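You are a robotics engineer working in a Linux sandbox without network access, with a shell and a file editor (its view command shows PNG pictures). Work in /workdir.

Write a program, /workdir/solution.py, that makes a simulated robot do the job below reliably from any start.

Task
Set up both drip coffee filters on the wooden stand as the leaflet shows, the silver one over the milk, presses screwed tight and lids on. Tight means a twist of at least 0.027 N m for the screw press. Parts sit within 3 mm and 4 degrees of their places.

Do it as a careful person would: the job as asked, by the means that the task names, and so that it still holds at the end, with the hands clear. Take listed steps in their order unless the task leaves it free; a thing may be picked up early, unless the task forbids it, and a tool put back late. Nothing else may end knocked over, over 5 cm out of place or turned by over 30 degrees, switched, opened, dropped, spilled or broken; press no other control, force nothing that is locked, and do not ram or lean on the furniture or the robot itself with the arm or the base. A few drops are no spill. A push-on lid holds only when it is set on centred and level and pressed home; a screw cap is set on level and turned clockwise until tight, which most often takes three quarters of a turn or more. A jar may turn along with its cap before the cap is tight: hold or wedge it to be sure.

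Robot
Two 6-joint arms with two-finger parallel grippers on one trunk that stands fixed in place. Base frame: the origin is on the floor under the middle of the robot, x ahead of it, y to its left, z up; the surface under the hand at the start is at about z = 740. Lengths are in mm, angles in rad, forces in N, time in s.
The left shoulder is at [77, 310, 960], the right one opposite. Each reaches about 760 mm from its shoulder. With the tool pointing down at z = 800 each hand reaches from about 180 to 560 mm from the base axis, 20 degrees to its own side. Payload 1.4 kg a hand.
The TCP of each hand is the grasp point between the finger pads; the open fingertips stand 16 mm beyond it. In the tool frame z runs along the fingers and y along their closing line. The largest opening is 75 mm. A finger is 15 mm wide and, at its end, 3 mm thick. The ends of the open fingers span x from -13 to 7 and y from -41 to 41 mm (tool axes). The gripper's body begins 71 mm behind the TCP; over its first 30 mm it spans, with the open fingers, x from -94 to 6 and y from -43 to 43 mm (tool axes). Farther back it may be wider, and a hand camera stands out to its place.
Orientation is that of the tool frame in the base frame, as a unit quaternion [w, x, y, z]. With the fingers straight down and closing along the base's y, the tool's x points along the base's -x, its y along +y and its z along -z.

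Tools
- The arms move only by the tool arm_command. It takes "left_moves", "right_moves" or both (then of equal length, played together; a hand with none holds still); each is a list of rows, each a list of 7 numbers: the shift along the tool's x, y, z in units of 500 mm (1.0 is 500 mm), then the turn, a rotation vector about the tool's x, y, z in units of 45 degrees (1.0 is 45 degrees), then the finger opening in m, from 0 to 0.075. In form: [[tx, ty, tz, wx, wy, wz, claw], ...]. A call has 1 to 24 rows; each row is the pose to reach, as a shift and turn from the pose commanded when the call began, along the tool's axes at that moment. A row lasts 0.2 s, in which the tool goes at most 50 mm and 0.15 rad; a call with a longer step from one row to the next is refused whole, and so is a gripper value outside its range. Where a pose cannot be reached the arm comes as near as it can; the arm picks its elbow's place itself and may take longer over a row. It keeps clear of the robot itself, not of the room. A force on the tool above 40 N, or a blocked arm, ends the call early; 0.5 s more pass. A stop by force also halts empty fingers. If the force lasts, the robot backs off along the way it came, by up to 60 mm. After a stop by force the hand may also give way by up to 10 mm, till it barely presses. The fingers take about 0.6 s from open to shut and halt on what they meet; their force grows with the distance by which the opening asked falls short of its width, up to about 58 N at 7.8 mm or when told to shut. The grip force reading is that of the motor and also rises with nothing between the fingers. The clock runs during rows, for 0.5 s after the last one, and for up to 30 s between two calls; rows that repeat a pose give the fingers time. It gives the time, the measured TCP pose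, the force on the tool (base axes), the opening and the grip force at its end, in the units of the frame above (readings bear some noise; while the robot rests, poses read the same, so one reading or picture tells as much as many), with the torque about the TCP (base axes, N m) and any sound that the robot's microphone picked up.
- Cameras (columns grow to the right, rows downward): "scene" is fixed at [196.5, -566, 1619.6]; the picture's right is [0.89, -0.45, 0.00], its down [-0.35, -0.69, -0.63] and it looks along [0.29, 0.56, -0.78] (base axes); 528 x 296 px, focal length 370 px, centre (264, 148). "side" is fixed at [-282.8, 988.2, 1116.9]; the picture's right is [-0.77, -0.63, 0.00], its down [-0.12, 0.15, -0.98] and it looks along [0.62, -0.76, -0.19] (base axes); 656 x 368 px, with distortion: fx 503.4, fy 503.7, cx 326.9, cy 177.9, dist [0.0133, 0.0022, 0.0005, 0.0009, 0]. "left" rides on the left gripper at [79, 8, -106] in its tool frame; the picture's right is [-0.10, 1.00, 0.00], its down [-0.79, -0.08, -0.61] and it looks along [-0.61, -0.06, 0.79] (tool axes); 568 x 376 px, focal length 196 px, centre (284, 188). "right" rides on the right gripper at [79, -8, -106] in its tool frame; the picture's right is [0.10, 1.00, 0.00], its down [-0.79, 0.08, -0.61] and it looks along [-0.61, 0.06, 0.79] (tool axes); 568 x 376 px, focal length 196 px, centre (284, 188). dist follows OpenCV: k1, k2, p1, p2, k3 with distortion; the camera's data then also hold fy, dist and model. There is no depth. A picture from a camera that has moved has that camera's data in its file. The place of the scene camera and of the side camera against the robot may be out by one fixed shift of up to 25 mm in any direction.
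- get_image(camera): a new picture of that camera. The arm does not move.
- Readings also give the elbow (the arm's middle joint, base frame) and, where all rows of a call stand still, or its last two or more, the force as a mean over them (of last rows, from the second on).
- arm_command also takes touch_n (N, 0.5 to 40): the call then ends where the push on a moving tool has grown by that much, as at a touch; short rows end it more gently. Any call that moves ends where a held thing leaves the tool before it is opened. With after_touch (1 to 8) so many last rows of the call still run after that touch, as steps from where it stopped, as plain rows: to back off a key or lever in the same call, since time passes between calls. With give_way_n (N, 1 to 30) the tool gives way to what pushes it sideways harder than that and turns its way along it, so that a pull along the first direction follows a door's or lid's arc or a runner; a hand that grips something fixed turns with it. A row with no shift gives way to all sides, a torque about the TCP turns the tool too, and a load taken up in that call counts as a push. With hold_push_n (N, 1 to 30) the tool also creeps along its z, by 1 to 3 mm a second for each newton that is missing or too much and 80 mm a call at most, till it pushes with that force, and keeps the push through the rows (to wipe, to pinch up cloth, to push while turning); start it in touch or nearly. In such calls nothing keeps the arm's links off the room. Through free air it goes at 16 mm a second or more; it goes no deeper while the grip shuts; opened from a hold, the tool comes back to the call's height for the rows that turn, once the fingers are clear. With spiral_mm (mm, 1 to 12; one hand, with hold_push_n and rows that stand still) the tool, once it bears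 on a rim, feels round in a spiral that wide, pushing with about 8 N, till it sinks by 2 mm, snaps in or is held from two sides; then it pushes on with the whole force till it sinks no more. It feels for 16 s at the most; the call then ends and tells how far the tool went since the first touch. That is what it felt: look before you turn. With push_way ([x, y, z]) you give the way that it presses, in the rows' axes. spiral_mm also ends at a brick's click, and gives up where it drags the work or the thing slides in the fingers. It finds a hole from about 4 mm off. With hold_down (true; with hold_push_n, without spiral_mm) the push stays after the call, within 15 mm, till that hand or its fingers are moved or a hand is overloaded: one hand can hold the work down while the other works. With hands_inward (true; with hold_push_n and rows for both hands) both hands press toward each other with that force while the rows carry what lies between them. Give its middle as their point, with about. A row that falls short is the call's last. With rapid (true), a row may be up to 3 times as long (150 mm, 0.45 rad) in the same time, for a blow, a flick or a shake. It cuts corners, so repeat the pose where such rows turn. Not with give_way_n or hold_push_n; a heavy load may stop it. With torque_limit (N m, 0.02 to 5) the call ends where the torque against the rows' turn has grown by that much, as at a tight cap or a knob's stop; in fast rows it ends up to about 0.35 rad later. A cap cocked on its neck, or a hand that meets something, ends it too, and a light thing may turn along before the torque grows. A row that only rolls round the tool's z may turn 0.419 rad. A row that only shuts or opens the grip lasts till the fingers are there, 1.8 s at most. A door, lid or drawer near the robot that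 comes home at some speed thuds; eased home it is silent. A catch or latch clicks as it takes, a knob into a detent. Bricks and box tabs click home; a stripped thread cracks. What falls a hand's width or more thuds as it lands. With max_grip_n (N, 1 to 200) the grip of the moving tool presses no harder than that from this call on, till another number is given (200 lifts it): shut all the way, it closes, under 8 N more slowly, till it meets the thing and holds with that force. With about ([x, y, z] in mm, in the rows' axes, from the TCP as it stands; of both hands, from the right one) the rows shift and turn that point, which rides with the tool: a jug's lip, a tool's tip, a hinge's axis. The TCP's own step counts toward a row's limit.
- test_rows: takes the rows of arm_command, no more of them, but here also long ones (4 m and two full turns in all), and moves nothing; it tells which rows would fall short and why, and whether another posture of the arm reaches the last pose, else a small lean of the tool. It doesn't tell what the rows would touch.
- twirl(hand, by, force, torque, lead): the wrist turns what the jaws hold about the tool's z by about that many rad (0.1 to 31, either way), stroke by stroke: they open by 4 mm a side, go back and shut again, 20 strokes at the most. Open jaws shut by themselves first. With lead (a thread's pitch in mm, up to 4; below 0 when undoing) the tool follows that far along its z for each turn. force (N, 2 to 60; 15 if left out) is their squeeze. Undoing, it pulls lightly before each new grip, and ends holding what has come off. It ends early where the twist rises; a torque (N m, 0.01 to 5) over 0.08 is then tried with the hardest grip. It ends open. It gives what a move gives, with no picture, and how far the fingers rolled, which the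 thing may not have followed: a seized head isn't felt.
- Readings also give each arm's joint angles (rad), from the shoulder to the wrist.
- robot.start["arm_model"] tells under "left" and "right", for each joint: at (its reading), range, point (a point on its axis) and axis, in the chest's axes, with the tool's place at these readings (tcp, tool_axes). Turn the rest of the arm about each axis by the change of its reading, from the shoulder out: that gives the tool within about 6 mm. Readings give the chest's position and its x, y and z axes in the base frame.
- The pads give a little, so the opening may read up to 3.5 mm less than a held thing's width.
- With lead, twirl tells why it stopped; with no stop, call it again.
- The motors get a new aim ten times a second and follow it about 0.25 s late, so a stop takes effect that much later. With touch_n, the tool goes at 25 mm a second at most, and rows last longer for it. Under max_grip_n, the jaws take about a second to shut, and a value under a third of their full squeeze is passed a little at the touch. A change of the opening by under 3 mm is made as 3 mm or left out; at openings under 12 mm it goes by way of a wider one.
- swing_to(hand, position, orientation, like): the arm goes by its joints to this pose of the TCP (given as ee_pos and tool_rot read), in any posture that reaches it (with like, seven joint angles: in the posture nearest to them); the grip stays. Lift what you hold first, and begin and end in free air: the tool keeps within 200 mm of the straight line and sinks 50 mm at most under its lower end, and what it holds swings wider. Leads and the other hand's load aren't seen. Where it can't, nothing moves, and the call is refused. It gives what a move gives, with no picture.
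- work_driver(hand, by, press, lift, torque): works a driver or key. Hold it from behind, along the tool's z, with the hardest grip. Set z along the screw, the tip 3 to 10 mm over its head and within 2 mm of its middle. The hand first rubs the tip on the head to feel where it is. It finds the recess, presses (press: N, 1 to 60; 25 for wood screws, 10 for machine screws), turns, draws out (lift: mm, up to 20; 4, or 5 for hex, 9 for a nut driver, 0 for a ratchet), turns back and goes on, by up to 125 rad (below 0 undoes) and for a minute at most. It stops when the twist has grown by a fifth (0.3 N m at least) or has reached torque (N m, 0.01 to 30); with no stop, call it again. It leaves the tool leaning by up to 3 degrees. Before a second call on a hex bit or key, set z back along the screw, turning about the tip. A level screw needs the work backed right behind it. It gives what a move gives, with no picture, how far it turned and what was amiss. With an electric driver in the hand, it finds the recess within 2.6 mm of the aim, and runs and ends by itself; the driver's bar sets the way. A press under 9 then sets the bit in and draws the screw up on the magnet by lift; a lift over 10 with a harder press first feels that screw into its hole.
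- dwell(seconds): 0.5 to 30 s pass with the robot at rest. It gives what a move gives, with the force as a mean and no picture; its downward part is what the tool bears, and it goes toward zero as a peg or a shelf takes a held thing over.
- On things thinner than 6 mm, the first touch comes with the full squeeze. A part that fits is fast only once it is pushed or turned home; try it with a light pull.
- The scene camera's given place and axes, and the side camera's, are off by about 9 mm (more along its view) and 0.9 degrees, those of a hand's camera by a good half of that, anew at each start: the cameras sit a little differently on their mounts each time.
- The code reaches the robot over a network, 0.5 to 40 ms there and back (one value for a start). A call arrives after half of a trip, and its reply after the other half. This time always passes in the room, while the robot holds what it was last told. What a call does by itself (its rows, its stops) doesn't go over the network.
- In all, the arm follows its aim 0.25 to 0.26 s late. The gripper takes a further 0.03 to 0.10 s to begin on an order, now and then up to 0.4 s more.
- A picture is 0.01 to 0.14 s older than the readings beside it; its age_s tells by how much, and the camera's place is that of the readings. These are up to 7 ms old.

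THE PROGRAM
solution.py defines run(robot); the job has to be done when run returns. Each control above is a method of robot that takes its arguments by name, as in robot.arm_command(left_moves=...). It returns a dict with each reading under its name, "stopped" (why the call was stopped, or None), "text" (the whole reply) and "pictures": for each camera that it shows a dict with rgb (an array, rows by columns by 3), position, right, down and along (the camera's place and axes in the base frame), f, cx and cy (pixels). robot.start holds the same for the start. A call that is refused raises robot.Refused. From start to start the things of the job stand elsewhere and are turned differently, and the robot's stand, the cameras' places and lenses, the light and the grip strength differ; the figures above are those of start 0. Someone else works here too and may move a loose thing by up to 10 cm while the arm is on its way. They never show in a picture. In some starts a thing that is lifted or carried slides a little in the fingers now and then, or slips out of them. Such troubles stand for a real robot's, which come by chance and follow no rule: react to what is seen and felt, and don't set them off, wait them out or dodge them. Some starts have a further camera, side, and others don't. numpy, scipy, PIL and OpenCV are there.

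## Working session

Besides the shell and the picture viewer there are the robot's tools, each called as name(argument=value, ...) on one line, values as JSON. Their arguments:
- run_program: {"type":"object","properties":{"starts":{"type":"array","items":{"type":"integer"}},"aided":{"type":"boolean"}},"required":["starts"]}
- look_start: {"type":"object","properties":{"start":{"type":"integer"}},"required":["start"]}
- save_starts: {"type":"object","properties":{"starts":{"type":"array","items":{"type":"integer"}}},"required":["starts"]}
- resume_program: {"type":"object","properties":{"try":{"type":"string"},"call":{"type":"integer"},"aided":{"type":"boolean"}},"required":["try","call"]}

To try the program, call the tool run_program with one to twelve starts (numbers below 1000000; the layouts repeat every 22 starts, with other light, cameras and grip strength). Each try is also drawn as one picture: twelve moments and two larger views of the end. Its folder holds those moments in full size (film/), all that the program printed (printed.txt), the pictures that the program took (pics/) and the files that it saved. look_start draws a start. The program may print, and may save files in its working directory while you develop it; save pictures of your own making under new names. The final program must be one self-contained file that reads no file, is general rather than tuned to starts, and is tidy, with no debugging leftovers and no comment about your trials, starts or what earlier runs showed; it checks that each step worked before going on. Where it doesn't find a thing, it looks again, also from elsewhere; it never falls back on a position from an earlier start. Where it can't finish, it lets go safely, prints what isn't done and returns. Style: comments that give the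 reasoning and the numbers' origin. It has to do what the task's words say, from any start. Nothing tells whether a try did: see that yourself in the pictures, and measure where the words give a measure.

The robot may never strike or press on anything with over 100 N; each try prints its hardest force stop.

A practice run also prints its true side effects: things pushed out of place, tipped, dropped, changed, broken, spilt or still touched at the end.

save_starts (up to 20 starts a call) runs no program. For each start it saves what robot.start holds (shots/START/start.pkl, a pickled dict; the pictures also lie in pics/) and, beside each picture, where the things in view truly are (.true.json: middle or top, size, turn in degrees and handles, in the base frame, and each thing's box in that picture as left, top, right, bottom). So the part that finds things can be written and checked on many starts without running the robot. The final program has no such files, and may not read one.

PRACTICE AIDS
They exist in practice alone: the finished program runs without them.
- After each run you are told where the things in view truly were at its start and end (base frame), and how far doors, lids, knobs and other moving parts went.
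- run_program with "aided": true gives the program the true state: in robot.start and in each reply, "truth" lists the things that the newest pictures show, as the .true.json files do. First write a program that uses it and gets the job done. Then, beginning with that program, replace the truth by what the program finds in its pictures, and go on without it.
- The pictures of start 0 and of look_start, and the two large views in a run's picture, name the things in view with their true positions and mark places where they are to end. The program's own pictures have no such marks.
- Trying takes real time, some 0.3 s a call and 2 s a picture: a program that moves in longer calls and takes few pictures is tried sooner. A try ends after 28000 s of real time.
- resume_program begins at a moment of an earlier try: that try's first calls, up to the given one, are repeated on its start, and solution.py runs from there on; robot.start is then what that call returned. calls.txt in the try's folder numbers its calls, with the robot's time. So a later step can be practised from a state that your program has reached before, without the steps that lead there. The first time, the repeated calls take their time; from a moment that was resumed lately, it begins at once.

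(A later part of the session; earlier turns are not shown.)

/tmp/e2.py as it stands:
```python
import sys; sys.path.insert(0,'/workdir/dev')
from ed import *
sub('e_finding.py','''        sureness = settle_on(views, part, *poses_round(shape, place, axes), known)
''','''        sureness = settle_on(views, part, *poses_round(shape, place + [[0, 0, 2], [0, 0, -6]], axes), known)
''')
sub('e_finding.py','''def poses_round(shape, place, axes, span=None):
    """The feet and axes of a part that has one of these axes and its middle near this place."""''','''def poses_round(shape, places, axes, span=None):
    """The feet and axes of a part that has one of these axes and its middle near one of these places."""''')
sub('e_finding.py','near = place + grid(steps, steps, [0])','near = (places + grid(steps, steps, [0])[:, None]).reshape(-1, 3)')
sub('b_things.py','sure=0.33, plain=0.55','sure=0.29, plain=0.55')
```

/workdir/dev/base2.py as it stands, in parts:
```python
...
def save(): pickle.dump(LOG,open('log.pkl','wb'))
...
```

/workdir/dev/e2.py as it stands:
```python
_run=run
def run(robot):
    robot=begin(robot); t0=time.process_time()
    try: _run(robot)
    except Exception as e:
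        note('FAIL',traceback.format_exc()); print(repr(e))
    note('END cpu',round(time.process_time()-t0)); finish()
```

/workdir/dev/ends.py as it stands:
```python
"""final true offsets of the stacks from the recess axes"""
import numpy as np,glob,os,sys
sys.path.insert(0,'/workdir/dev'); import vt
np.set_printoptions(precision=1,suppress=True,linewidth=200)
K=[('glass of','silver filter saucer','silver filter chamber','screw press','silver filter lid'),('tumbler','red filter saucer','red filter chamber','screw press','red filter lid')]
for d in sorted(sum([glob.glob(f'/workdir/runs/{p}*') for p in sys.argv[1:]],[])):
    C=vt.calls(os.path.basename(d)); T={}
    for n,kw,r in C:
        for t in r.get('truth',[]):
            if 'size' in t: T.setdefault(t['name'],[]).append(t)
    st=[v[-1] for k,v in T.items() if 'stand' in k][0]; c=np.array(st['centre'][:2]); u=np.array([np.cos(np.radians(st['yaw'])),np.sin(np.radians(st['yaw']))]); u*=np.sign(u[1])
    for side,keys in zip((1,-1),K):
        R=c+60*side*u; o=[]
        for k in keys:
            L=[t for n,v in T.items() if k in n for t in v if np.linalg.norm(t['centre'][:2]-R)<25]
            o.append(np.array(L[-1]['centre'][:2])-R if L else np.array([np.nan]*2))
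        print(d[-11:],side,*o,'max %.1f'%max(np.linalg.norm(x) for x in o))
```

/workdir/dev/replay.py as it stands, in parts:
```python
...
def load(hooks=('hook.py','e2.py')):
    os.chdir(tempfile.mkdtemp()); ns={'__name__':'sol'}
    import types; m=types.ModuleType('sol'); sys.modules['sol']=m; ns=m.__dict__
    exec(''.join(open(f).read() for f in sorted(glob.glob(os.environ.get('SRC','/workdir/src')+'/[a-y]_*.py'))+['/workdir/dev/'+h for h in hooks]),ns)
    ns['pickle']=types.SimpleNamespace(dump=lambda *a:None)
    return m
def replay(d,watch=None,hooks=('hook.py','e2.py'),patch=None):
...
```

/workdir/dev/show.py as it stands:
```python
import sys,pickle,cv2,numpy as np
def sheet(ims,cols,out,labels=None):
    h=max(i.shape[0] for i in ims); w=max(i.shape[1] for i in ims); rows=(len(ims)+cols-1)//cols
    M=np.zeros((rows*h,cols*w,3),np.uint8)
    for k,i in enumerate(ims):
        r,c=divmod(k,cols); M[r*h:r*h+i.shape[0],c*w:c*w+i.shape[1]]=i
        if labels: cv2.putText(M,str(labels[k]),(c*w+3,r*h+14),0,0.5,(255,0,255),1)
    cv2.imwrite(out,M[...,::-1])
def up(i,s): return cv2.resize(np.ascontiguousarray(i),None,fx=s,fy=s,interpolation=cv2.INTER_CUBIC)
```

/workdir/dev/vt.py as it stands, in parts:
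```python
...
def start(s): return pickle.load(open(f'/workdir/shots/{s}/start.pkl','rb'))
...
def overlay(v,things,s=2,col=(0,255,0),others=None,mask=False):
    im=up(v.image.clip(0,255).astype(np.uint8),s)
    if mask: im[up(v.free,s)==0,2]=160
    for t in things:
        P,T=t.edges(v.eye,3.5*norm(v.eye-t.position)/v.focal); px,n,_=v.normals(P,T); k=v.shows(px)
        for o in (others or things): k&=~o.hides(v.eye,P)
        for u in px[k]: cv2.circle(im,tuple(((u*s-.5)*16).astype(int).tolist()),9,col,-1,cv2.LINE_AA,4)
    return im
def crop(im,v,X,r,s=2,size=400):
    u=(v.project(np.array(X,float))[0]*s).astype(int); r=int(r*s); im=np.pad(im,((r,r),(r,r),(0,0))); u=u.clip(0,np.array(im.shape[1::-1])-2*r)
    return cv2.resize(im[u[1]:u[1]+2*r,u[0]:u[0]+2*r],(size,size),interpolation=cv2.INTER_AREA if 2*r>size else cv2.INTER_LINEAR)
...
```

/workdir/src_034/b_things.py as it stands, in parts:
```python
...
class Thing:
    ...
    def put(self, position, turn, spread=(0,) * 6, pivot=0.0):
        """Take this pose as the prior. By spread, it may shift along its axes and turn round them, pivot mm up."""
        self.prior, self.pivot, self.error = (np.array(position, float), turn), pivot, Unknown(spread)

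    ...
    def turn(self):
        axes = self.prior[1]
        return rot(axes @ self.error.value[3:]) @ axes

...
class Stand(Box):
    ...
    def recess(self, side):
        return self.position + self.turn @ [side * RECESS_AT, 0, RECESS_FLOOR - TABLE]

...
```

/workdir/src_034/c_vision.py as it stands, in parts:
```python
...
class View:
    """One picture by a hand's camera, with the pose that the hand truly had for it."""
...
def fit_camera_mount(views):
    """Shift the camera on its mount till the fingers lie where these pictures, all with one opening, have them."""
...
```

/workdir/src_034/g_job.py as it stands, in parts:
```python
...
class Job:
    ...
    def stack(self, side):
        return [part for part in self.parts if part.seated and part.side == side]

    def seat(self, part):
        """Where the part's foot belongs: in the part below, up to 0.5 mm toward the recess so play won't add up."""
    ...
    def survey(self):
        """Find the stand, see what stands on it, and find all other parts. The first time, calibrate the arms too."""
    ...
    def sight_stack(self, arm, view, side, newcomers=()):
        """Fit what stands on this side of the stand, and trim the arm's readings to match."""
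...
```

View /workdir/pics/a.png

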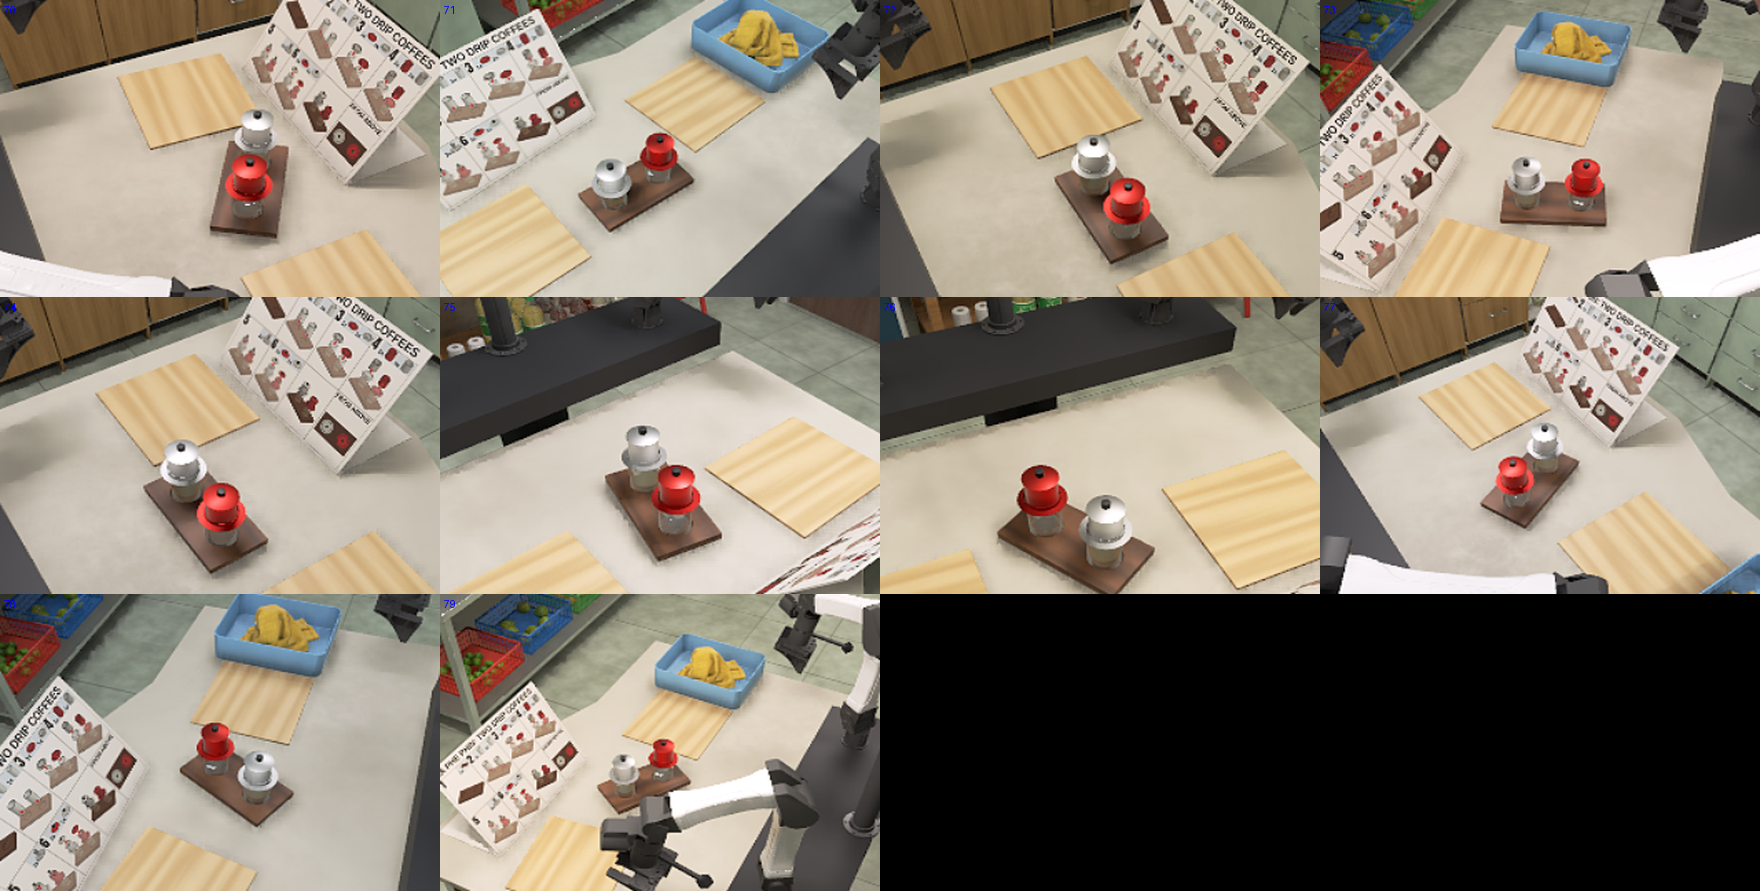

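```bash
cd /workdir; python dev/ends.py 028 033_start1 033_start4 033_start7 033_start9 2>&1 | cut -c1-150; for r in runs/033_start{1,4,7,9} runs/028_start5{0,1,2}; do echo $r; grep -h "centre\|jaws" $r/log.txt | cut -c1-170; done
```

```text
028_start50 1 [1. 0.] [-0.  0.] [-1.  0.] [-1.  0.] [-1.  1.] max 1.5
028_start50 -1 [ 0. -0.] [1. 1.] [ 0. -0.] [ 0. -0.] [-1. -0.] max 1.4
028_start51 1 [1.  0.5] [-1.  -0.5] [-1.  -0.5] [-1.  -0.5] [-1.  -0.5] max 1.1
028_start51 -1 [1.  0.5] [-1.  -0.5] [-0.  -0.5] [-0.  -0.5] [-1.  -1.5] max 1.8
028_start52 1 [ 1. -1.] [1. 1.] [0. 0.] [0. 0.] [-1.  1.] max 1.5
028_start52 -1 [-0. -0.] [-1.  1.] [-1.  1.] [-1.  1.] [-2.  2.] max 2.9
028_start53 1 [1.7 0.5] [1.7 0.5] [ 0.7 -0.5] [ 0.7 -0.5] [-0.3 -0.5] max 1.8
028_start53 -1 [-0.7  0.5] [-1.7 -0.5] [-2.7 -1.5] [-2.7 -1.5] [-1.7 -0.5] max 3.1
028_start54 1 [-0.4 -0.9] [-0.4  0.1] [-1.4  0.1] [-1.4  0.1] [-2.4  0.1] max 2.4
028_start54 -1 [ 0.4 -1.1] [-1.6 -1.1] [ 0.4 -1.1] [ 0.4 -1.1] [-0.6 -1.1] max 1.9
028_start55 1 [-0.6  0.5] [-0.6 -0.5] [-0.6 -2.5] [-0.6 -2.5] [-1.6 -1.5] max 2.6
028_start55 -1 [ 1.6 -0.5] [-0.4 -0.5] [ 0.6 -0.5] [ 0.6 -0.5] [-0.4 -0.5] max 1.7
028_start56 1 [-1.2 -0.4] [-2.2 -1.4] [-1.2 -1.4] [-1.2 -1.4] [-2.2 -0.4] max 2.6
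028_start56 -1 [-0.8 -0.6] [0.2 0.4] [-0.8 -0.6] [-0.8 -0.6] [-0.8 -0.6] max 1.0
028_start57 1 [1.1 0.6] [ 0.1 -1.4] [ 0.1 -0.4] [ 0.1 -0.4] [-0.9 -0.4] max 1.4
028_start57 -1 [-1.1  0.4] [-2.1 -0.6] [-1.1 -0.6] [-1.1 -0.6] [-0.1 -0.6] max 2.2
028_start58 1 [-0.5  0.5] [-1.5  2.5] [-0.5  1.5] [-0.5  1.5] [0.5 1.5] max 2.9
028_start58 -1 [-2.5  0.5] [-2.5  0.5] [-3.5 -0.5] [-3.5 -0.5] [-3.5 -0.5] max 3.5
028_start59 1 [ 1.5 -0. ] [1.5 1. ] [nan nan] [nan nan] [nan nan] max 1.8
028_start59 -1 [-0.5  1. ] [-0.5  0. ] [nan nan] [nan nan] [nan nan] max 1.1
/033_start1 1 [ 0.6 -1.1] [-0.4 -0.1] [-0.4 -1.1] [-0.4 -1.1] [-0.4 -0.1] max 1.3
/033_start1 -1 [-0.6 -1.9] [0.4 0.1] [ 0.4 -0.9] [ 0.4 -0.9] [-0.6 -0.9] max 1.9
033_start12 1 [nan nan] [nan nan] [nan nan] [nan nan] [nan nan] max nan
033_start12 -1 [nan nan] [nan nan] [nan nan] [nan nan] [nan nan] max nan
/033_start4 1 [-1.6  1.3] [-0.6  0.3] [-0.6  1.3] [-0.6  1.3] [-1.6  1.3] max 2.0
/033_start4 -1 [-1.4  1.7] [0.6 0.7] [-0.4  0.7] [-0.4  0.7] [0.6 0.7] max 2.3
/033_start7 1 [1.  0.5] [0.  1.5] [-1.   1.5] [-1.   1.5] [0.  0.5] max 1.8
/033_start7 -1 [ 1.  -0.5] [ 1.  -1.5] [ 1.  -1.5] [ 1.  -1.5] [ 2.  -2.5] max 3.2
/033_start9 1 [ 1.7 -1.5] [0.7 0.5] [-0.3  0.5] [-0.3  0.5] [-0.3  1.5] max 2.2
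/033_start9 -1 [-0.7 -0.5] [1.3 0.5] [ 0.3 -0.5] [ 0.3 -0.5] [0.3 0.5] max 1.4
runs/033_start1
668 1188s centre [ 2.2 -3.2] across 1.9 true 1.4 (array([ 1.6, -2.1]), 894.0, 0, (array([ 1., -1.]), 0))
670 1191s jaws -1.9 -1.0 [1.  0.1 0. ] 1.2
672 1192s jaws -1.9 0.2 [1.  0.1 0. ] 1.3
679 1203s centre [ 1.3 -3.3] across -3.4 true -3.1 (array([-0.4, -3.1]), 894.0, 0, (array([0., 0.]), 0))
681 1205s jaws 3.4 1.0 [-0.1  1.   0. ] 0.8
683 1207s jaws 3.4 -0.0 [-0.1  1.   0. ] 0.5
690 1218s centre [ 0.2 -1.5] across 0.0 true -0.4 (array([-0.4, -0.1]), 894.0, 0, (array([ 0., -1.]), 0))
692 1222s centre [ 0.8 -0.5] across -0.6 true -0.1 (array([-0.4, -0.1]), 894.0, 0, (array([ 0., -1.]), 0))
726 1261s centre [ 0.6 -3.7] across -3.2 true -3.9 (array([ 0.4, -4.9]), 894.0, 0, (array([0., 1.]), 0))
728 1264s jaws 3.2 -1.0 [-0.7  0.8  0. ] 1.0
730 1265s jaws 3.2 0.3 [-0.7  0.8  0. ] 1.1
738 1280s centre [-0.9 -3.6] across -3.0 true -3.0 (array([-1.6, -2.9]), 894.0, 0, (array([0., 0.]), 0))
740 1282s jaws 3.0 0.3 [0.8 0.6 0. ] 1.1
748 1297s centre [-0.5 -1.8] across -1.1 true -1.0 (array([-0.6, -1.9]), 894.0, 0, (array([1., 1.]), 0))
750 1300s jaws 1.1 -1.3 [-0.7  0.8  0. ] 1.6
752 1301s jaws 1.1 0.8 [-0.7  0.8  0. ] 1.8
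754 1302s jaws 1.1 0.0 [-0.7  0.8  0. ] 1.9
762 1317s centre [-0.4 -1.6] across -1.3 true -1.0 (array([-0.6, -0.9]), 894.0, 0, (array([1., 0.]), 0))
764 1320s jaws 1.3 -0.2 [0.8 0.6 0. ] 0.8
772 1335s centre [0.3 0. ] across -0.2 true -0.3 (array([-0.6, -0.9]), 894.0, 0, (array([1., 0.]), 0))
runs/033_start4
948 1668s centre [-0.4 -1.2] across -1.0 true -0.6 (array([-1.6,  1.3]), 894.0, 0, (array([1., 0.]), 0))
950 1672s centre [ 0.9 -0. ] across -0.1 true 1.4 (array([-1.6,  1.3]), 894.0, 0, (array([1., 0.]), 0))
986 1712s centre [-1.2  2.8] across 3.0 true 4.5 (array([-2.4,  3.7]), 894.0, 0, (array([ 0., -1.]), 0))
988 1714s jaws -3.0 -1.4 [-0.5  0.9  0. ] -0.1
990 1716s jaws -3.0 -0.3 [-0.5  0.9  0. ] 0.1
998 1731s centre [-1.9  1.1] across -1.1 true -0.8 (array([-1.4,  0.7]), 894.0, 0, (array([0., 0.]), 0))
1000 1734s jaws 1.1 -0.5 [0.8 0.5 0. ] 0.6
1008 1750s centre [1.  0.6] across 0.1 true 0.4 (array([0.6, 0.7]), 894.0, 0, (array([-1.,  0.]), 0))
1011 1758s centre [ 0.7 -1.3] across -0.1 true 0.9 (array([0.6, 0.7]), 894.0, 0, (array([-1.,  0.]), 0))
runs/033_start7
704 1187s centre [1.3 0. ] across 0.8 true 0.4 (array([0. , 0.5]), 894.0, 0, (array([-1.,  1.]), 0))
707 1196s centre [1.8 1.4] across -0.4 true 0.3 (array([0. , 0.5]), 894.0, 0, (array([-1.,  1.]), 0))
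732 1227s centre [ 3.5 -1.5] across -3.4 true -3.1 (array([ 2. , -2.5]), 894.0, 0, (array([-1., -1.]), 0))
734 1229s jaws 3.4 0.1 [-0.7  0.7  0. ] 1.0
742 1244s centre [ 1.9 -1.4] across 0.2 true 0.3 (array([ 1. , -0.5]), 894.0, 0, (array([-1.,  0.]), 0))
745 1252s centre [ 2.  -0.2] across -1.5 true -1.0 (array([ 1. , -0.5]), 894.0, 0, (array([-1.,  0.]), 0))
747 1254s jaws 1.5 1.5 [-0.7  0.7  0. ] -1.3
749 1256s jaws 1.5 0.6 [-0.7  0.7  0. ] -1.4
757 1270s centre [ 1.4 -0.8] across 0.3 true 0.3 (array([ 1. , -0.5]), 894.0, 0, (array([-1.,  0.]), 0))
760 1278s centre [1.7 0. ] across -1.2 true -1.0 (array([ 1. , -0.5]), 894.0, 0, (array([-1.,  0.]), 0))
762 1281s jaws 1.2 0.5 [-0.7  0.7  0. ] 1.6
runs/033_start9
892 1444s centre [0.1 3.6] across 2.2 true 2.1 (array([-0.7,  2.5]), 894.0, 0, (array([-1., -1.]), 0))
894 1446s jaws -2.2 0.5 [-0.8  0.6  0. ] 0.0
902 1462s centre [0.8 0.5] across 0.9 true 0.6 (array([0.3, 0.5]), 894.0, 0, (array([ 0., -1.]), 0))
905 1470s centre [0.8 2.4] across 0.9 true 0.1 (array([0.3, 0.5]), 894.0, 0, (array([ 0., -1.]), 0))
941 1511s centre [ 3.3 -5.3] across -1.1 true -1.0 (array([ 2.7, -4.5]), 894.0, 0, (array([-1.,  0.]), 0))
943 1513s jaws 1.1 -0.1 [0.7 0.7 0. ] 0.7
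951 1528s centre [ 3.7 -2.9] across -4.6 true -5.0 (array([ 3.7, -3.5]), 894.0, 0, (array([0., 0.]), 0))
953 1530s jaws 4.6 -0.9 [-0.6  0.8  0. ] 1.2
955 1532s jaws 4.6 -0.9 [-0.6  0.8  0. ] 1.2
957 1533s jaws 4.6 -0.9 [-0.6  0.8  0. ] 1.3
959 1534s jaws 4.6 -0.8 [-0.6  0.8  0. ] 1.3
968 1550s centre [ 2.4 -0.1] across 1.7 true 0.8 (array([-0.3,  1.5]), 894.0, 0, (array([ 0., -1.]), 0))
970 1552s jaws -1.7 -1.0 [0.7 0.7 0. ] 2.4
972 1554s jaws -1.7 -0.6 [0.7 0.7 0. ] 2.2
980 1568s centre [0.7 1.7] across 0.9 true 1.4 (array([-0.3,  1.5]), 894.0, 0, (array([ 0., -1.]), 0))
983 1576s centre [0.2 0.9] across 0.8 true 0.8 (array([-0.3,  1.5]), 894.0, 0, (array([ 0., -1.]), 0))
runs/028_start50
626 1051s centre [ 1.9 -2.7] true (array([ 1., -1.]), 894.0, 0, (array([-1.,  0.]), 0))
628 1055s centre [ 2.  -0.6] true (array([ 1., -1.]), 894.0, 0, (array([-1.,  0.]), 0))
630 1057s jaws 1.7 0.6 [-0.6  0.8  0. ] 1.5
636 1064s centre [2.2 0.1] true (array([ 1., -1.]), 894.0, 0, (array([-1.,  0.]), 0))
638 1070s centre [ 1.  -2.5] true (array([ 1., -1.]), 894.0, 0, (array([-1.,  0.]), 0))
640 1072s jaws -0.7 -1.3 [1.  0.1 0. ] 1.3
642 1074s jaws -0.7 -0.2 [1.  0.1 0. ] 0.5
648 1080s centre [-0.6 -3.8] true (array([-0., -2.]), 894.0, 0, (array([0., 1.]), 0))
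650 1084s centre [ 0.4 -1.8] true (array([-0., -2.]), 894.0, 0, (array([0., 1.]), 0))
652 1087s jaws 1.8 1.1 [0.1 1.  0. ] 1.2
654 1088s jaws 1.8 -0.8 [0.1 1.  0. ] 0.7
656 1089s jaws 1.8 0.3 [0.1 1.  0. ] 0.6
662 1096s centre [ 1.5 -1.3] true (array([-0., -1.]), 894.0, 0, (array([0., 0.]), 0))
665 1104s centre [2.1 0.9] true (array([-0., -1.]), 894.0, 0, (array([0., 0.]), 0))
667 1107s jaws 1.1 -2.7 [-0.8  0.6  0. ] -1.3
669 1108s jaws 1.1 -0.4 [-0.8  0.6  0. ] -1.1
675 1116s centre [2.2 1.8] true (array([-1.,  1.]), 894.0, 0, (array([ 0., -1.]), 0))
702 1147s centre [0.4 1.5] true (array([0., 1.]), 894.0, 0, (array([ 0., -1.]), 0))
704 1150s centre [0.9 0.3] true (array([0., 1.]), 894.0, 0, (array([ 0., -1.]), 0))
706 1153s jaws -0.6 -1.6 [0.3 0.9 0. ] -0.2
708 1154s jaws -0.6 0.5 [0.3 0.9 0. ] -1.5
714 1161s centre [ 0.8 -1. ] true (array([-1., -0.]), 894.0, 0, (array([1., 0.]), 0))
runs/028_start51
669 1130s centre [4. 1.] true (array([3. , 1.5]), 894.0, 0, (array([-1.,  1.]), 0))
671 1134s centre [ 3.3 -0.9] true (array([3. , 1.5]), 894.0, 0, (array([-1.,  1.]), 0))
673 1136s jaws -3.0 -1.1 [1.  0.2 0. ] 0.9
675 1138s jaws -3.0 1.1 [1.  0.2 0. ] 0.6
677 1139s jaws -3.0 -0.8 [1.  0.2 0. ] 0.7
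679 1140s jaws -3.0 0.0 [1.  0.2 0. ] -1.3
685 1147s centre [ 2.6 -1.5] true (array([1. , 1.5]), 894.0, 0, (array([-1.,  0.]), 0))
688 1155s centre [2.6 1.9] true (array([1. , 1.5]), 894.0, 0, (array([-1.,  0.]), 0))
690 1158s jaws 1.1 1.4 [-0.8  0.5  0. ] 2.7
692 1160s jaws 1.1 -0.4 [-0.8  0.5  0. ] 2.0
698 1166s centre [2.6 5. ] true (array([1. , 2.5]), 894.0, 0, (array([-1., -1.]), 0))
701 1175s centre [2.8 2.6] true (array([1. , 2.5]), 894.0, 0, (array([-1., -1.]), 0))
703 1178s jaws -3.6 0.1 [0.5 0.9 0. ] 0.7
709 1184s centre [ 1.3 -0.4] true (array([-1. , -0.5]), 894.0, 0, (array([0., 0.]), 0))
741 1223s centre [ 4.2 -0.4] true (array([ 3. , -1.5]), 894.0, 0, (array([0., 0.]), 0))
743 1226s centre [ 3.4 -0.5] true (array([ 3. , -1.5]), 894.0, 0, (array([0., 0.]), 0))
745 1228s jaws 3.5 2.2 [-1.   0.1  0. ] 1.1
747 1230s jaws 3.5 1.2 [-1.   0.1  0. ] 1.0
749 1231s jaws 3.5 1.1 [-1.   0.1  0. ] 1.1
751 1232s jaws 3.5 0.2 [-1.   0.1  0. ] 0.8
757 1239s centre [ 1.8 -0.1] true (array([ 1. , -1.5]), 894.0, 0, (array([-1.,  1.]), 0))
759 1240s centre [1.5 0. ] true (array([ 1. , -1.5]), 894.0, 0, (array([-1.,  1.]), 0))
761 1243s jaws 1.5 1.3 [-1.   0.1  0. ] 1.6
763 1244s jaws 1.5 0.1 [-1.   0.1  0. ] 1.6
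769 1251s centre [-0.6  0.2] true (array([-1. , -1.5]), 894.0, 0, (array([1., 1.]), 0))
runs/028_start52
670 1107s centre [2.5 1.5] true (array([1., 2.]), 894.0, 0, (array([ 0., -1.]), 0))
673 1116s centre [2.9 0.2] true (array([1., 2.]), 894.0, 0, (array([ 0., -1.]), 0))
675 1119s jaws -2.6 -0.7 [0.8 0.6 0. ] -1.1
681 1126s centre [ 2.4 -0.3] true (array([-0.,  1.]), 894.0, 0, (array([1., 0.]), 0))
683 1128s centre [ 1.1 -0.6] true (array([-0.,  1.]), 894.0, 0, (array([1., 0.]), 0))
685 1131s jaws -1.1 -0.9 [ 1.  -0.1  0. ] -0.1
687 1132s jaws -1.1 -0.2 [ 1.  -0.1  0. ] -0.4
693 1140s centre [ 0. -1.] true (array([-2.,  2.]), 894.0, 0, (array([ 1., -1.]), 0))
728 1176s centre [ 5.3 -3.4] true (array([ 4., -2.]), 894.0, 0, (array([-1.,  0.]), 0))
731 1185s centre [ 5.3 -1. ] true (array([ 4., -2.]), 894.0, 0, (array([-1.,  0.]), 0))
733 1188s jaws 5.0 2.1 [-0.8  0.6  0. ] -3.4
735 1189s jaws 5.0 -1.1 [-0.8  0.6  0. ] -3.2
737 1190s jaws 5.0 -0.6 [-0.8  0.6  0. ] -2.5
743 1197s centre [4.  1.5] true (array([0., 1.]), 894.0, 0, (array([ 0., -1.]), 0))
746 1206s centre [ 0.6 -0.2] true (array([0., 1.]), 894.0, 0, (array([ 0., -1.]), 0))
748 1208s jaws -0.5 -1.2 [1.  0.3 0. ] -0.2
750 1210s jaws -0.5 0.3 [1.  0.3 0. ] -0.3
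756 1216s centre [-0.5 -0.5] true (array([-1.,  1.]), 894.0, 0, (array([ 1., -1.]), 0))
```

```bash
cd /workdir; tail -75 runs/034_start70/calls.txt | awk '{printf "%s:%s:%s ", $1,$2,substr($4,1,3)}'; echo; ls runs/034_start70/pics | tail -30; cat runs/034_start70/pics/$(ls runs/034_start70/pics | grep json | tail -1); sed -n 1,60p dev/vt.py
```

```text
766:1241.0:arm 767:1242.0:arm 768:1244.7:arm 769:1244.7:get 770:1247.3:arm 771:1247.3:get 772:1250.0:arm 773:1250.0:get 774:1251.3:arm 775:1251.3:get 776:1252.6:arm 777:1252.6:get 778:1253.9:arm 779:1254.0:get 780:1255.2:arm 781:1256.0:arm 782:1257.9:arm 783:1258.8:arm 784:1259.7:arm 785:1262.3:arm 786:1265.4:arm 787:1265.5:get 788:1268.8:arm 789:1268.8:get 790:1274.2:arm 791:1277.2:arm 792:1277.2:get 793:1279.2:arm 794:1279.2:get 795:1281.0:arm 796:1281.1:get 797:1282.5:arm 798:1283.8:arm 799:1283.9:get 800:1285.3:arm 801:1286.7:arm 802:1286.7:get 803:1287.5:arm 804:1289.5:arm 805:1291.2:arm 806:1291.3:get 807:1296.8:arm 808:1297.6:arm 809:1297.6:get 810:1299.5:arm 811:1299.5:get 812:1300.8:arm 813:1300.8:get 814:1302.9:arm 815:1302.9:get 816:1303.8:arm 817:1304.7:arm 818:1307.5:arm 819:1307.5:get 820:1309.6:arm 821:1309.6:get 822:1312.3:arm 823:1312.3:get 824:1313.2:arm 825:1315.2:arm 826:1316.0:arm 827:1316.9:arm 828:1319.5:arm 829:1323.4:arm 830:1328.0:arm 831:1328.0:get 832:1332.8:arm 833:1336.7:arm 834:1336.8:get 835:1340.9:arm 836:1345.0:arm 837:1345.1:get 838:1347.2:arm 839:1347.2:get 840:1351.9:arm 
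853_right.json
853_right.png
856_right.json
856_right.png
859_right.json
859_right.png
863_right.json
863_right.png
866_right.json
866_right.png
868_right.json
868_right.png
870_right.json
870_right.png
872_right.json
872_right.png
876_right.json
876_right.png
878_right.json
878_right.png
881_right.json
881_right.png
889_left.json
889_left.png
892_right.json
892_right.png
895_left.json
895_left.png
897_left.json
897_left.png
{"position": [388.3, 40.1, 1003.1], "right": [0.6448, 0.7595, 0.0866], "down": [0.0106, -0.1222, 0.9924], "along": [0.7643, -0.6389, -0.0868], "f": 195.5, "cx": 284.0, "cy": 188.0, "age_s": 0.084}import sys,pickle,time,glob; sys.path.insert(0,'/workdir/dev')
exec(''.join(open(f).read() for f in sorted(glob.glob('/workdir/src/[a-y]_*.py'))))
from show import *; from truth import truth
np.set_printoptions(precision=1,suppress=True,linewidth=190)
def start(s): return pickle.load(open(f'/workdir/shots/{s}/start.pkl','rb'))
SH={'glass of':GLASS,'tumbler':GLASS,'saucer':SAUCER,'chamber':CHAMBER,'screw press':PRESS,'filter lid':LID}
def true_things(T):
    out=[]
    for t in T:
        if 'stand' in t['name']: out.insert(0,Stand(t['centre'][:2],np.radians(t['yaw'])))
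        for k,sh in SH.items():
            if k in t['name'] and t['tilt']<2: out.append(Part(t['name'],sh,[*t['centre'][:2],t['foot_top_z'][0]]))
    return out
def overlay(v,things,s=2,col=(0,255,0),others=None,mask=False):
    im=up(v.image.clip(0,255).astype(np.uint8),s)
    if mask: im[up(v.free,s)==0,2]=160
    for t in things:
        P,T=t.edges(v.eye,3.5*norm(v.eye-t.position)/v.focal); px,n,_=v.normals(P,T); k=v.shows(px)
        for o in (others or things): k&=~o.hides(v.eye,P)
        for u in px[k]: cv2.circle(im,tuple(((u*s-.5)*16).astype(int).tolist()),9,col,-1,cv2.LINE_AA,4)
    return im
def crop(im,v,X,r,s=2,size=400):
    u=(v.project(np.array(X,float))[0]*s).astype(int); r=int(r*s); im=np.pad(im,((r,r),(r,r),(0,0))); u=u.clip(0,np.array(im.shape[1::-1])-2*r)
    return cv2.resize(im[u[1]:u[1]+2*r,u[0]:u[0]+2*r],(size,size),interpolation=cv2.INTER_AREA if 2*r>size else cv2.INTER_LINEAR)
def resid(V,things,acc,maxd=400,reach=2):
    for v in V:
        for t in things:
            if norm(v.eye-t.position)>maxd: continue
            loc,tg,n,w=match(v,t,things,reach)
            if not len(loc): continue
            P=t.position+loc@t.turn.T; miss,wr=v.misfit(P,tg,n); g=wr[:,:3]@t.turn; e=(v.eye-t.position)@t.turn
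            for l,m,gg,ww in zip(loc,miss,g,w):
                if t.name=='stand':
                    c=np.array([np.sign(l[0])*60,0]); r=norm(l[:2]-c)
                    if abs(r-RECESS_RADIUS)<.1: o=unit(l[:2]-c); key=('stand','recess',0)
                    else: ax=int(abs(abs(l[1])-STAND_HALF[1])<.01); o=np.eye(2)[ax]*np.sign(l[ax]); key=('stand','xy'[ax],round(l[2]))
                    key+=('near' if o@(e[:2]-l[:2])>0 else 'far',)
                else:
                    r=round(float(norm(l[:2])),1); o=unit(l[:2]); z=round(float(l[2]),1); sh=t.shape
                    nm=t.name.replace('filter ','')[:12]
                    if any(abs(r-a)<.06 and abs(z-b)<.06 for a,b,_ in sh.rims): key=(nm,r,z,'near' if o@unit(e[:2])>0.5 else 'far' if o@unit(e[:2])<-0.5 else 'side')
                    else: key=(nm,r,'wall','')
                acc.setdefault(key,[]).append((m,gg[:2]@o,gg[2],ww))
def report(acc):
    last=None
    for k in sorted(acc,key=str):
        a=np.array(acc[k]); w=a[:,3]/(1+(a[:,0]/0.7)**2); g=np.hypot(a[:,1],a[:,2]); sg=np.sign(a[:,1]+1e-9)
        d=-a[:,0]*sg/g
        print(('\n%-13s'%k[0] if k[0]!=last else '')+' |%s %s %s: %+.1f~%.1f w%.1f'%(*k[1:],np.median(d),1.48*np.median(abs(d-np.median(d))),a[:,3].mean()),end=''); last=k[0]
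    print()
def calls(d):
    out=[]
    with open(d if d.endswith('.pkl') else f'/workdir/runs/{d}/calls.pkl','rb') as f:
        while True:
            try: out.append(pickle.load(f))
            except (EOFError,pickle.UnpicklingError): return out
def pics(C,cam): return [r['pictures'][cam] for n,k,r in C if n=='get_image' and k['camera']==cam]
def survey_views(d):
    C=calls(d); st=C[0][2]; H=[Hand(st,h) for h in ('left','right')]
    V=[[View(h,p,75) for p in [st['pictures'][h.name]]+pics(C,h.name)] for h in H]
```

```bash
cd /workdir; python dev/ends.py 026 027 2>&1 | grep -v nan | cut -c1-130; sed -n '/def centre/,/# --- Screw/p' src_027/g_job.py | head -50; awk 'NR>=690 && NR<=766 {printf "%s:%s:%s ", $1,$2,substr($4,1,3)}' runs/034_start70/calls.txt
```

```text
026_start32 1 [-0.4 -0.9] [-0.4 -1.9] [-1.4 -2.9] [-1.4 -2.9] [-0.4 -2.9] max 3.2
026_start32 -1 [ 0.4 -0.1] [1.4 0.9] [2.4 0.9] [2.4 0.9] [2.4 1.9] max 3.1
026_start33 1 [0.4 0.5] [ 0.4 -0.5] [-0.6 -1.5] [-0.6 -1.5] [ 0.4 -2.5] max 2.5
026_start33 -1 [ 0.6 -1.5] [-0.4 -0.5] [-0.4  0.5] [-0.4  0.5] [0.6 1.5] max 1.6
026_start35 1 [ 0.1 -1.4] [ 1.1 -2.4] [ 2.1 -3.4] [ 2.1 -3.4] [ 2.1 -4.4] max 4.9
026_start35 -1 [-0.1  0.4] [-2.1  0.4] [-3.1  0.4] [-3.1  0.4] [-3.1  1.4] max 3.4
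026_start36 1 [1.5 0.5] [ 0.5 -0.5] [-0.5  0.5] [-0.5  0.5] [ 0.5 -0.5] max 1.6
026_start36 -1 [-1.5 -0.5] [-2.5 -1.5] [-3.5 -1.5] [-3.5 -1.5] [-4.5 -1.5] max 4.8
026_start37 1 [1.5 1. ] [3.5 1. ] [4.5 1. ] [4.5 1. ] [ 3.5 -0. ] max 4.6
026_start37 -1 [0.5 0. ] [2.5 0. ] [3.5 0. ] [3.5 0. ] [4.5 1. ] max 4.6
026_start39 1 [0.  0.5] [ 1.  -0.5] [ 2.  -0.5] [ 2.  -0.5] [ 2.  -0.5] max 2.1
026_start39 -1 [-1.   0.5] [-0.   1.5] [-0.   1.5] [-0.   1.5] [1.  2.5] max 2.7
026_start40 1 [1. 0.] [ 1. -1.] [ 1. -2.] [ 1. -2.] [ 0. -2.] max 2.2
026_start40 -1 [ 1. -0.] [ 0. -0.] [-1. -0.] [-1. -0.] [-1.  1.] max 1.4
027_start34 1 [ 0.8 -0.4] [-0.2  0.6] [ 0.8 -0.4] [ 0.8 -0.4] [-0.2 -1.4] max 1.4
027_start34 -1 [-0.8 -0.6] [ 0.2 -0.6] [ 1.2 -0.6] [ 1.2 -0.6] [2.2 0.4] max 2.2
027_start38 1 [-0.   1.5] [1.  0.5] [ 1.  -0.5] [ 1.  -0.5] [-0.   0.5] max 1.5
027_start38 -1 [-2.   0.5] [0.  1.5] [0.  0.5] [0.  0.5] [1.  0.5] max 2.0
027_start41 1 [-0.5 -0.4] [-0.5 -0.4] [ 0.5 -0.4] [ 0.5 -0.4] [ 1.5 -0.4] max 1.6
027_start41 -1 [-1.5  0.4] [-0.5  0.4] [-0.5  0.4] [-0.5  0.4] [0.5 0.4] max 1.6
027_start44 1 [1.3 0.6] [1.3 0.6] [1.3 0.6] [1.3 0.6] [ 1.3 -0.4] max 1.4
027_start44 -1 [-1.3  0.4] [-1.3 -1.6] [-1.3 -2.6] [-1.3 -2.6] [-2.3 -2.6] max 3.5
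027_start45 1 [ 1.6 -0.1] [ 0.6 -1.1] [ 0.6 -1.1] [ 0.6 -1.1] [ 0.6 -0.1] max 1.6
027_start45 -1 [0.4 0.1] [ 0.4 -0.9] [-0.6  0.1] [-0.6  0.1] [-1.6 -0.9] max 1.8
027_start46 1 [-0.9 -0.2] [-0.9 -0.2] [ 0.1 -1.2] [ 0.1 -1.2] [-0.9 -0.2] max 1.2
027_start46 -1 [-0.1  1.2] [1.9 2.2] [2.9 2.2] [2.9 2.2] [3.9 3.2] max 5.0
027_start47 1 [ 0.5 -0.5] [ 2.5 -0.5] [ 3.5 -0.5] [ 3.5 -0.5] [ 4.5 -0.5] max 4.6
027_start47 -1 [ 0.5 -0.5] [ 1.5 -1.5] [ 1.5 -0.5] [ 1.5 -0.5] [ 0.5 -1.5] max 2.1
027_start49 1 [-1.4 -0.3] [ 0.6 -1.3] [ 0.6 -1.3] [ 0.6 -1.3] [ 1.6 -2.3] max 2.8
027_start49 -1 [0.4 1.3] [1.4 1.3] [0.4 1.3] [0.4 1.3] [1.4 2.3] max 2.7
    def centre(self, arm, press, tilt, yaws):
        """Turning drives each part to the edge of its play, 4 mm in all. Jaws that close over the recess slide them back."""
        recess, chamber, hold = self.stand.recess(press.side), press.below, planned_hold(PRESS, tilt)
        for _ in range(5):
            self.sight_stack(arm, arm.look(), press.side)
            way = (recess - chamber.position) * [1, 1, 0]
            note("centre", arm, press, -way)
            if norm(way) < 1.2:
                return
            yaw = max(yaws, key=lambda yaw: abs(facing(yaw, 0)[:, 1] @ way))
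            across = facing(yaw, 0)[:, 1] * np.sign(facing(yaw, 0)[:, 1] @ way)
            knob = np.array([*chamber.position[:2], press.position[2]])
            goal = stance(hold, knob + across * min(way @ across, 2.5), UP, yaw)
            arm.move(raised(arm.pose, 14), speed=8)
            arm.move(raised(goal, 14))
            self.sight_stack(arm, arm.look(), press.side)
            arm.move(goal, speed=6)
            for _ in range(4):
                self.sight_stack(arm, arm.look(), press.side)
                # The gripped chamber lines up with the jaws, so it's their plane at its foot that counts.
                foot = arm.pose[0] + arm.pose[1] @ (hold[0] - hold[1] * (knob - chamber.position)[2])
                miss = (recess - foot) @ across + 0.3
                note("jaws", round(miss, 1), across, (arm.pose[0] - goal[0])[2].round(1))
                if abs(miss) < 0.7:
                    break
                arm.nudge(foot, across * miss)
            arm.grip(0, max_grip_n=SQUEEZE)
            arm.grip(PRESS.opening)

    def screw(self, press):
        obstacles = self.obstacles(press, press.position)
        options = [(*widest_stroke(arm, tilt, press.position, obstacles), tilt, arm)
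                   for arm in self.arms for tilt in range(10, 51, 5)]
        angle, yaw, tilt, arm = max(options, key=lambda option: min(option[0], 150) / (1 + (option[2] / 42) ** 4))
        angle, yaw = min(angle, 150), yaw - angle / 2
        note("screw", angle, yaw, tilt, arm.name)
        if angle < 25:
            raise Trouble(f"there is no room to turn the {press.name}")

        def grasp(aside=0.0):
            return stance(planned_hold(PRESS, tilt), press.position, UP, yaw + aside)

        self.travel(arm, backed(grasp(), 40), PRESS.opening)
        self.sight_press(arm, press)
        arm.move(backed(grasp(), 15), speed=10)
        self.sight_press(arm, press)
        arm.move(grasp(), speed=6)
        stops, turns_made, depths = 0, 0.0, []
        for _ in range(int(MOST_TURNS * 360 / angle)):
            # A short swing back would end at an unsure height, so after a stop the stroke goes on from where it is.
690:1149.6:arm 691:1150.5:arm 692:1154.9:arm 693:1154.9:get 694:1155.8:arm 695:1157.3:arm 696:1158.7:arm 697:1165.8:arm 698:1166.9:arm 699:1167.7:arm 700:1168.6:arm 701:1172.8:arm 702:1172.8:get 703:1173.7:arm 704:1175.0:arm 705:1176.4:arm 706:1177.5:arm 707:1178.6:arm 708:1179.4:arm 709:1180.6:arm 710:1182.8:arm 711:1186.1:arm 712:1191.2:arm 713:1193.9:arm 714:1194.0:get 715:1196.0:arm 716:1196.0:get 717:1197.8:arm 718:1197.8:get 719:1199.3:arm 720:1200.6:arm 721:1200.7:get 722:1202.1:arm 723:1203.4:arm 724:1203.5:get 725:1204.3:arm 726:1206.2:arm 727:1208.0:arm 728:1208.0:get 729:1213.6:arm 730:1215.2:arm 731:1215.2:get 732:1216.7:arm 733:1216.7:get 734:1217.9:arm 735:1218.0:get 736:1219.2:arm 737:1219.3:get 738:1220.5:arm 739:1220.5:get 740:1221.8:arm 741:1221.8:get 742:1223.1:arm 743:1223.2:get 744:1224.4:arm 745:1224.5:get 746:1226.0:arm 747:1227.5:arm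 748:1227.5:get 749:1228.8:arm 750:1228.8:get 751:1230.1:arm 752:1230.2:get 753:1231.4:arm 754:1231.5:get 755:1232.7:arm 756:1232.7:get 757:1234.0:arm 758:1234.0:get 759:1235.2:arm 760:1235.3:get 761:1236.9:arm 762:1238.5:arm 763:1238.5:get 764:1240.1:arm 765:1240.2:get 766:1241.0:arm 
```

save_starts(starts=[70,77])

```text
shots/70: start.pkl, pics/000_scene.true.json, pics/000_right.true.json, pics/000_left.true.json, pics/000_side.true.json
shots/77: start.pkl, pics/000_scene.true.json, pics/000_right.true.json, pics/000_left.true.json, pics/000_side.true.json
```

```bash
cd /workdir; ls runs/034_start70/pics | grep png | head -30 | tr '\n' ' '; echo; ls runs/034_start70/pics | grep png | tail -52 | tr '\n' ' '; echo; grep -c get_image runs/034_start70/calls.txt; ls runs/034_start70/pics | grep -c png; cat dev/snap.py dev/sv.py
```

```text
000_left.png 000_right.png 000_scene.png 000_side.png 004_left.png 007_left.png 009_left.png 011_left.png 014_left.png 016_left.png 018_left.png 021_left.png 023_left.png 026_left.png 031_right.png 033_right.png 035_right.png 038_right.png 040_right.png 042_right.png 045_right.png 047_right.png 050_right.png 052_right.png 057_left.png 059_left.png 061_left.png 066_left.png 069_left.png 071_left.png 
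729_right.png 739_right.png 748_right.png 757_right.png 770_left.png 772_left.png 774_left.png 777_left.png 780_left.png 784_left.png 787_left.png 789_left.png 791_left.png 793_left.png 795_left.png 797_left.png 799_left.png 801_left.png 804_left.png 806_left.png 808_left.png 810_left.png 812_left.png 814_left.png 816_left.png 819_left.png 821_left.png 826_left.png 828_left.png 830_left.png 832_left.png 834_left.png 836_left.png 844_left.png 846_left.png 849_right.png 851_right.png 853_right.png 856_right.png 859_right.png 863_right.png 866_right.png 868_right.png 870_right.png 872_right.png 876_right.png 878_right.png 881_right.png 889_left.png 892_right.png 895_left.png 897_left.png 
208
212
"""cases(run, kinds) -> (name, n, J, arm, part, truth lookup); the job is in the state just before that look"""
import sys,pickle,numpy as np
sys.path.insert(0,'/workdir/dev')
import replay,vt
m=replay.load(hooks=('hook.py',)); m._dump=lambda *a:None; m.note=lambda *a:None
np.set_printoptions(precision=1,suppress=True,linewidth=190)
def cases(d,kinds,shapes=None,ns=None):
    C=vt.calls(d)
    class R:
        start=C[0][2]; Refused=KeyError
        def get_image(s,camera): return C[s.n][2]
    r=R(); m.G['r']=r; J=m.Job(r)
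    for name,n,ai,pi,S in vt.calls(f'/workdir/runs/{d}/snaps.pkl'):
        if name not in kinds or n>=len(C) or ns and n not in ns: continue
        J.stand=m.Stand([0,0],0); J.clutter=[m.Box([0,0],0,c['half'],c['top']) for c in S['clutter']]
        for t,s in zip([J.stand]+J.parts+J.clutter,[S['stand']]+S['parts']+S['clutter']):
            t.put(s['position'],s['turn'],np.zeros(6)); t.__dict__.update({k:s[k] for k in ('seated','tight','may_be_seated') if k in s})
        for a,s in zip(J.arms,S['arms']):
            a.error.value[:]=s['value']; a.__dict__.update({k:v for k,v in s.items() if k!='value'}); a.grasp=s.get('grasp',s['hold']); a.held=None if s['held'] is None else J.parts[s['held']]
            a.reading=next(C[i][2] for i in range(n,-1,-1) if C[i][0]!='get_image')
        m.G.update(S['gauge']); r.n=n; r.seen=[t for t in C[n][2].get('truth',[]) if 'size' in t]
        arm=J.arms[ai]; part=arm.held if pi is None else J.parts[pi]
        if shapes is None or part.shape.name in shapes: yield name,n,J,arm,part
def rel(J,arm,part):
    """(mine, true) offsets from the seat in the hand's heading"""
    t=m.true_of(part); u=m.true_of(part.below or J.stand); Y=m.rot(m.UP*np.arctan2(-arm.pose[1][0,1],arm.pose[1][1,1]))
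    mine=(part.position-(part.below.position if part.below else J.stand.recess(part.side)))*[1,1,0]@Y+m.UP*(part.position[2]-J.seat(part)[2])
    if not(t and u): return mine,None
    c=np.array(u['centre'],float)
    if part.below is None:
        d=m.rot(m.UP*np.radians(u['yaw']))[:,0]*60; c=min(c+d,c-d,key=lambda p:m.norm(p[:2]-t['centre'][:2]))
    return mine,(np.array(t['centre'])-c)*[1,1,0]@Y+m.UP*(t['centre'][2]-part.shape.height/2-J.seat(part)[2])
"""first survey of a recorded run, from its pictures alone"""
import sys,pickle,glob,os; sys.path.insert(0,'/workdir/dev')
import replay,numpy as np,vt,cv2
def first_survey(run,patch=None):
    m=replay.load(hooks=('hook.py',)); m._dump=lambda *a:None
    if patch: patch(m)
    n=[int(l.split()[0]) for l in open(f'/workdir/runs/{run}/log.txt') if ' surveyed' in l][0]
    C=[]
    with open(f'/workdir/runs/{run}/calls.pkl','rb') as f:
        for i in range(n+1): C.append(pickle.load(f))
    class R:
        start=C[0][2]; n=0; t=0; Refused=KeyError
    T={}
    for c in C: T.update({(t['name'],'press' in t['name'] and t['centre'][1]>0):t for t in c[2].get('truth',[]) if 'size' in t})
    R.all=R.seen=list(T.values()); m.G['r']=R; J=m.Job(R)
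    P=[(k['camera'],r['pictures'][k['camera']]) for nm,k,r in C if nm=='get_image']
    rounds=[[]]
    for i,p in enumerate(P):
        if i and p[0]=='left' and P[i-1][0]=='right': rounds.append([])
        rounds[-1].append(p)
    def look_round(shift):
        if not rounds: return []
        pics=rounds.pop(0); views=[]
        for arm in J.arms:
            own=[m.View(arm,p,75.) for c,p in pics if c==arm.name]
            if not arm.mount_shift.any(): own.insert(0,m.View(arm,R.start['pictures'][arm.name],75.)); m.fit_camera_mount(own)
            views+=own
        J.views=getattr(J,'views',[])+views
        return views
    J.look_round=look_round; J.survey(); return m,J,R.all
```

```bash
cd /workdir; cat > dev/t80.py <<'E'
"""centring looks of an unlogged run, from its saved pictures"""
import sys,json,glob,os; sys.path.insert(0,'/workdir/dev')
import replay,numpy as np,vt,cv2,pickle
from PIL import Image
s=int(sys.argv[1]); nums=[int(a) for a in sys.argv[2:]]
m=replay.load(hooks=('hook.py',)); m._dump=lambda *a:None; m.note=lambda *a:None
d=f'/workdir/runs/034_start{s}/pics/'
def pic(f): return dict(json.load(open(f[:-3]+'json')),rgb=np.array(Image.open(f).convert('RGB')))
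F=[f for f in sorted(glob.glob(d+'*.png')) if not os.path.basename(f).startswith('000')]
class R: start=vt.start(s); n=0; t=0; Refused=KeyError
m.G['r']=R; J=m.Job(R); views=[]
cam=lambda f:f.split('_')[-1][:-4]
k=[i for i in range(1,len(F)) if cam(F[i])=='left' and cam(F[i-1])=='right'][0]; k=min(k,20)
for arm in J.arms:
    own=[m.View(arm,R.start['pictures'][arm.name],75.)]+[m.View(arm,pic(f),75.) for f in F[:k] if cam(f)==arm.name]; m.fit_camera_mount(own); views+=own
J.look_round=lambda shift:views; J.survey(); print('stand',J.stand.position,np.degrees(np.arctan2(J.stand.turn[1,0],J.stand.turn[0,0])))
for p in J.parts: p.put(J.seat(p),np.eye(3)); p.seated=p.kind is not m.LID or p.side==1
ims=[]
for n in nums:
    f=[f for f in F if os.path.basename(f).startswith('%03d'%n)][0]; arm=J.arms[cam(f)=='right']; arm.trim=np.zeros(6)
    for rep in range(3):
        v=m.View(arm,pic(f),30.); J.sight_stack(arm,v,1); arm.trim=v.error.value.copy()
    rec=J.stand.recess(1); ac=v.tool[:,1]
    print(n,cam(f),'across',ac.round(2),*['%s %s %.1f a%.2f'%(p.shape.name[:3],(p.position-rec)[:2].round(1),(p.position-rec)@ac,p.agreement) for p in J.stack(1) if p.kind is not m.PRESS],'stand a%.2f'%J.stand.agreement)
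    T=[J.stand]+[p for p in J.stack(1) if p.kind is not m.PRESS]
    ims.append(vt.crop(vt.overlay(v,T,4),v,rec+[0,0,70],110,4,600))
Image.fromarray(np.hstack(ims[:3]) if len(ims)<6 else np.vstack([np.hstack(ims[:3]),np.hstack(ims[-3:])])).save('/workdir/pics/a.png')
E
sed -i 's/px,n,_=v.normals/px,n=v.normals/' dev/vt.py; python dev/t80.py 70 826 844 846 889 895 897
```

```text
stand [553.9  -9.5 740. ] 55.70589467617923
826 left across [0.4 0.9 0. ] gla [-0.6  0.1] -0.2 a0.85 sau [-1.5  0.1] -0.5 a0.78 cha [-2. -0.] -0.9 a0.52 lid [-0.3 -0.2] -0.3 a0.82 stand a0.63
844 left across [-0.1  1.  -0. ] gla [-0.7 -1.3] -1.2 a0.78 sau [-0.7  0.7] -0.4 a0.74 cha [-3.1  0.4] -0.6 a0.81 lid [1.7 0.5] -1.4 a0.80 stand a0.67
846 left across [0.8 0.6 0. ] gla [-0.7 -0.9] -1.0 a0.74 sau [-0.2  0.4] 0.6 a0.68 cha [-2.   2.2] 0.3 a0.87 lid [ 0.9 -1.1] 1.2 a0.83 stand a0.64
889 left across [ 0.8  0.7 -0. ] gla [-0.5 -0.4] -0.6 a0.00 sau [0.7 1.1] 0.4 a0.81 cha [-2.6  1.8] -1.7 a0.78 lid [2.4 0.9] 0.9 a0.78 stand a0.68
895 left across [ 0.5  0.9 -0. ] gla [-0.2 -0.6] -0.6 a0.76 sau [0.1 1.3] 0.6 a0.77 cha [-3.3  2.7] 0.2 a0.59 lid [1.6 0.6] 0.1 a0.77 stand a0.62
897 left across [ 0.6  0.8 -0. ] gla [-0.1  0. ] -0.0 a0.90 sau [0.3 1.7] 0.7 a0.79 cha [-3.6  2. ] -1.7 a0.78 lid [2.4 1.6] 1.3 a0.79 stand a0.64
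```

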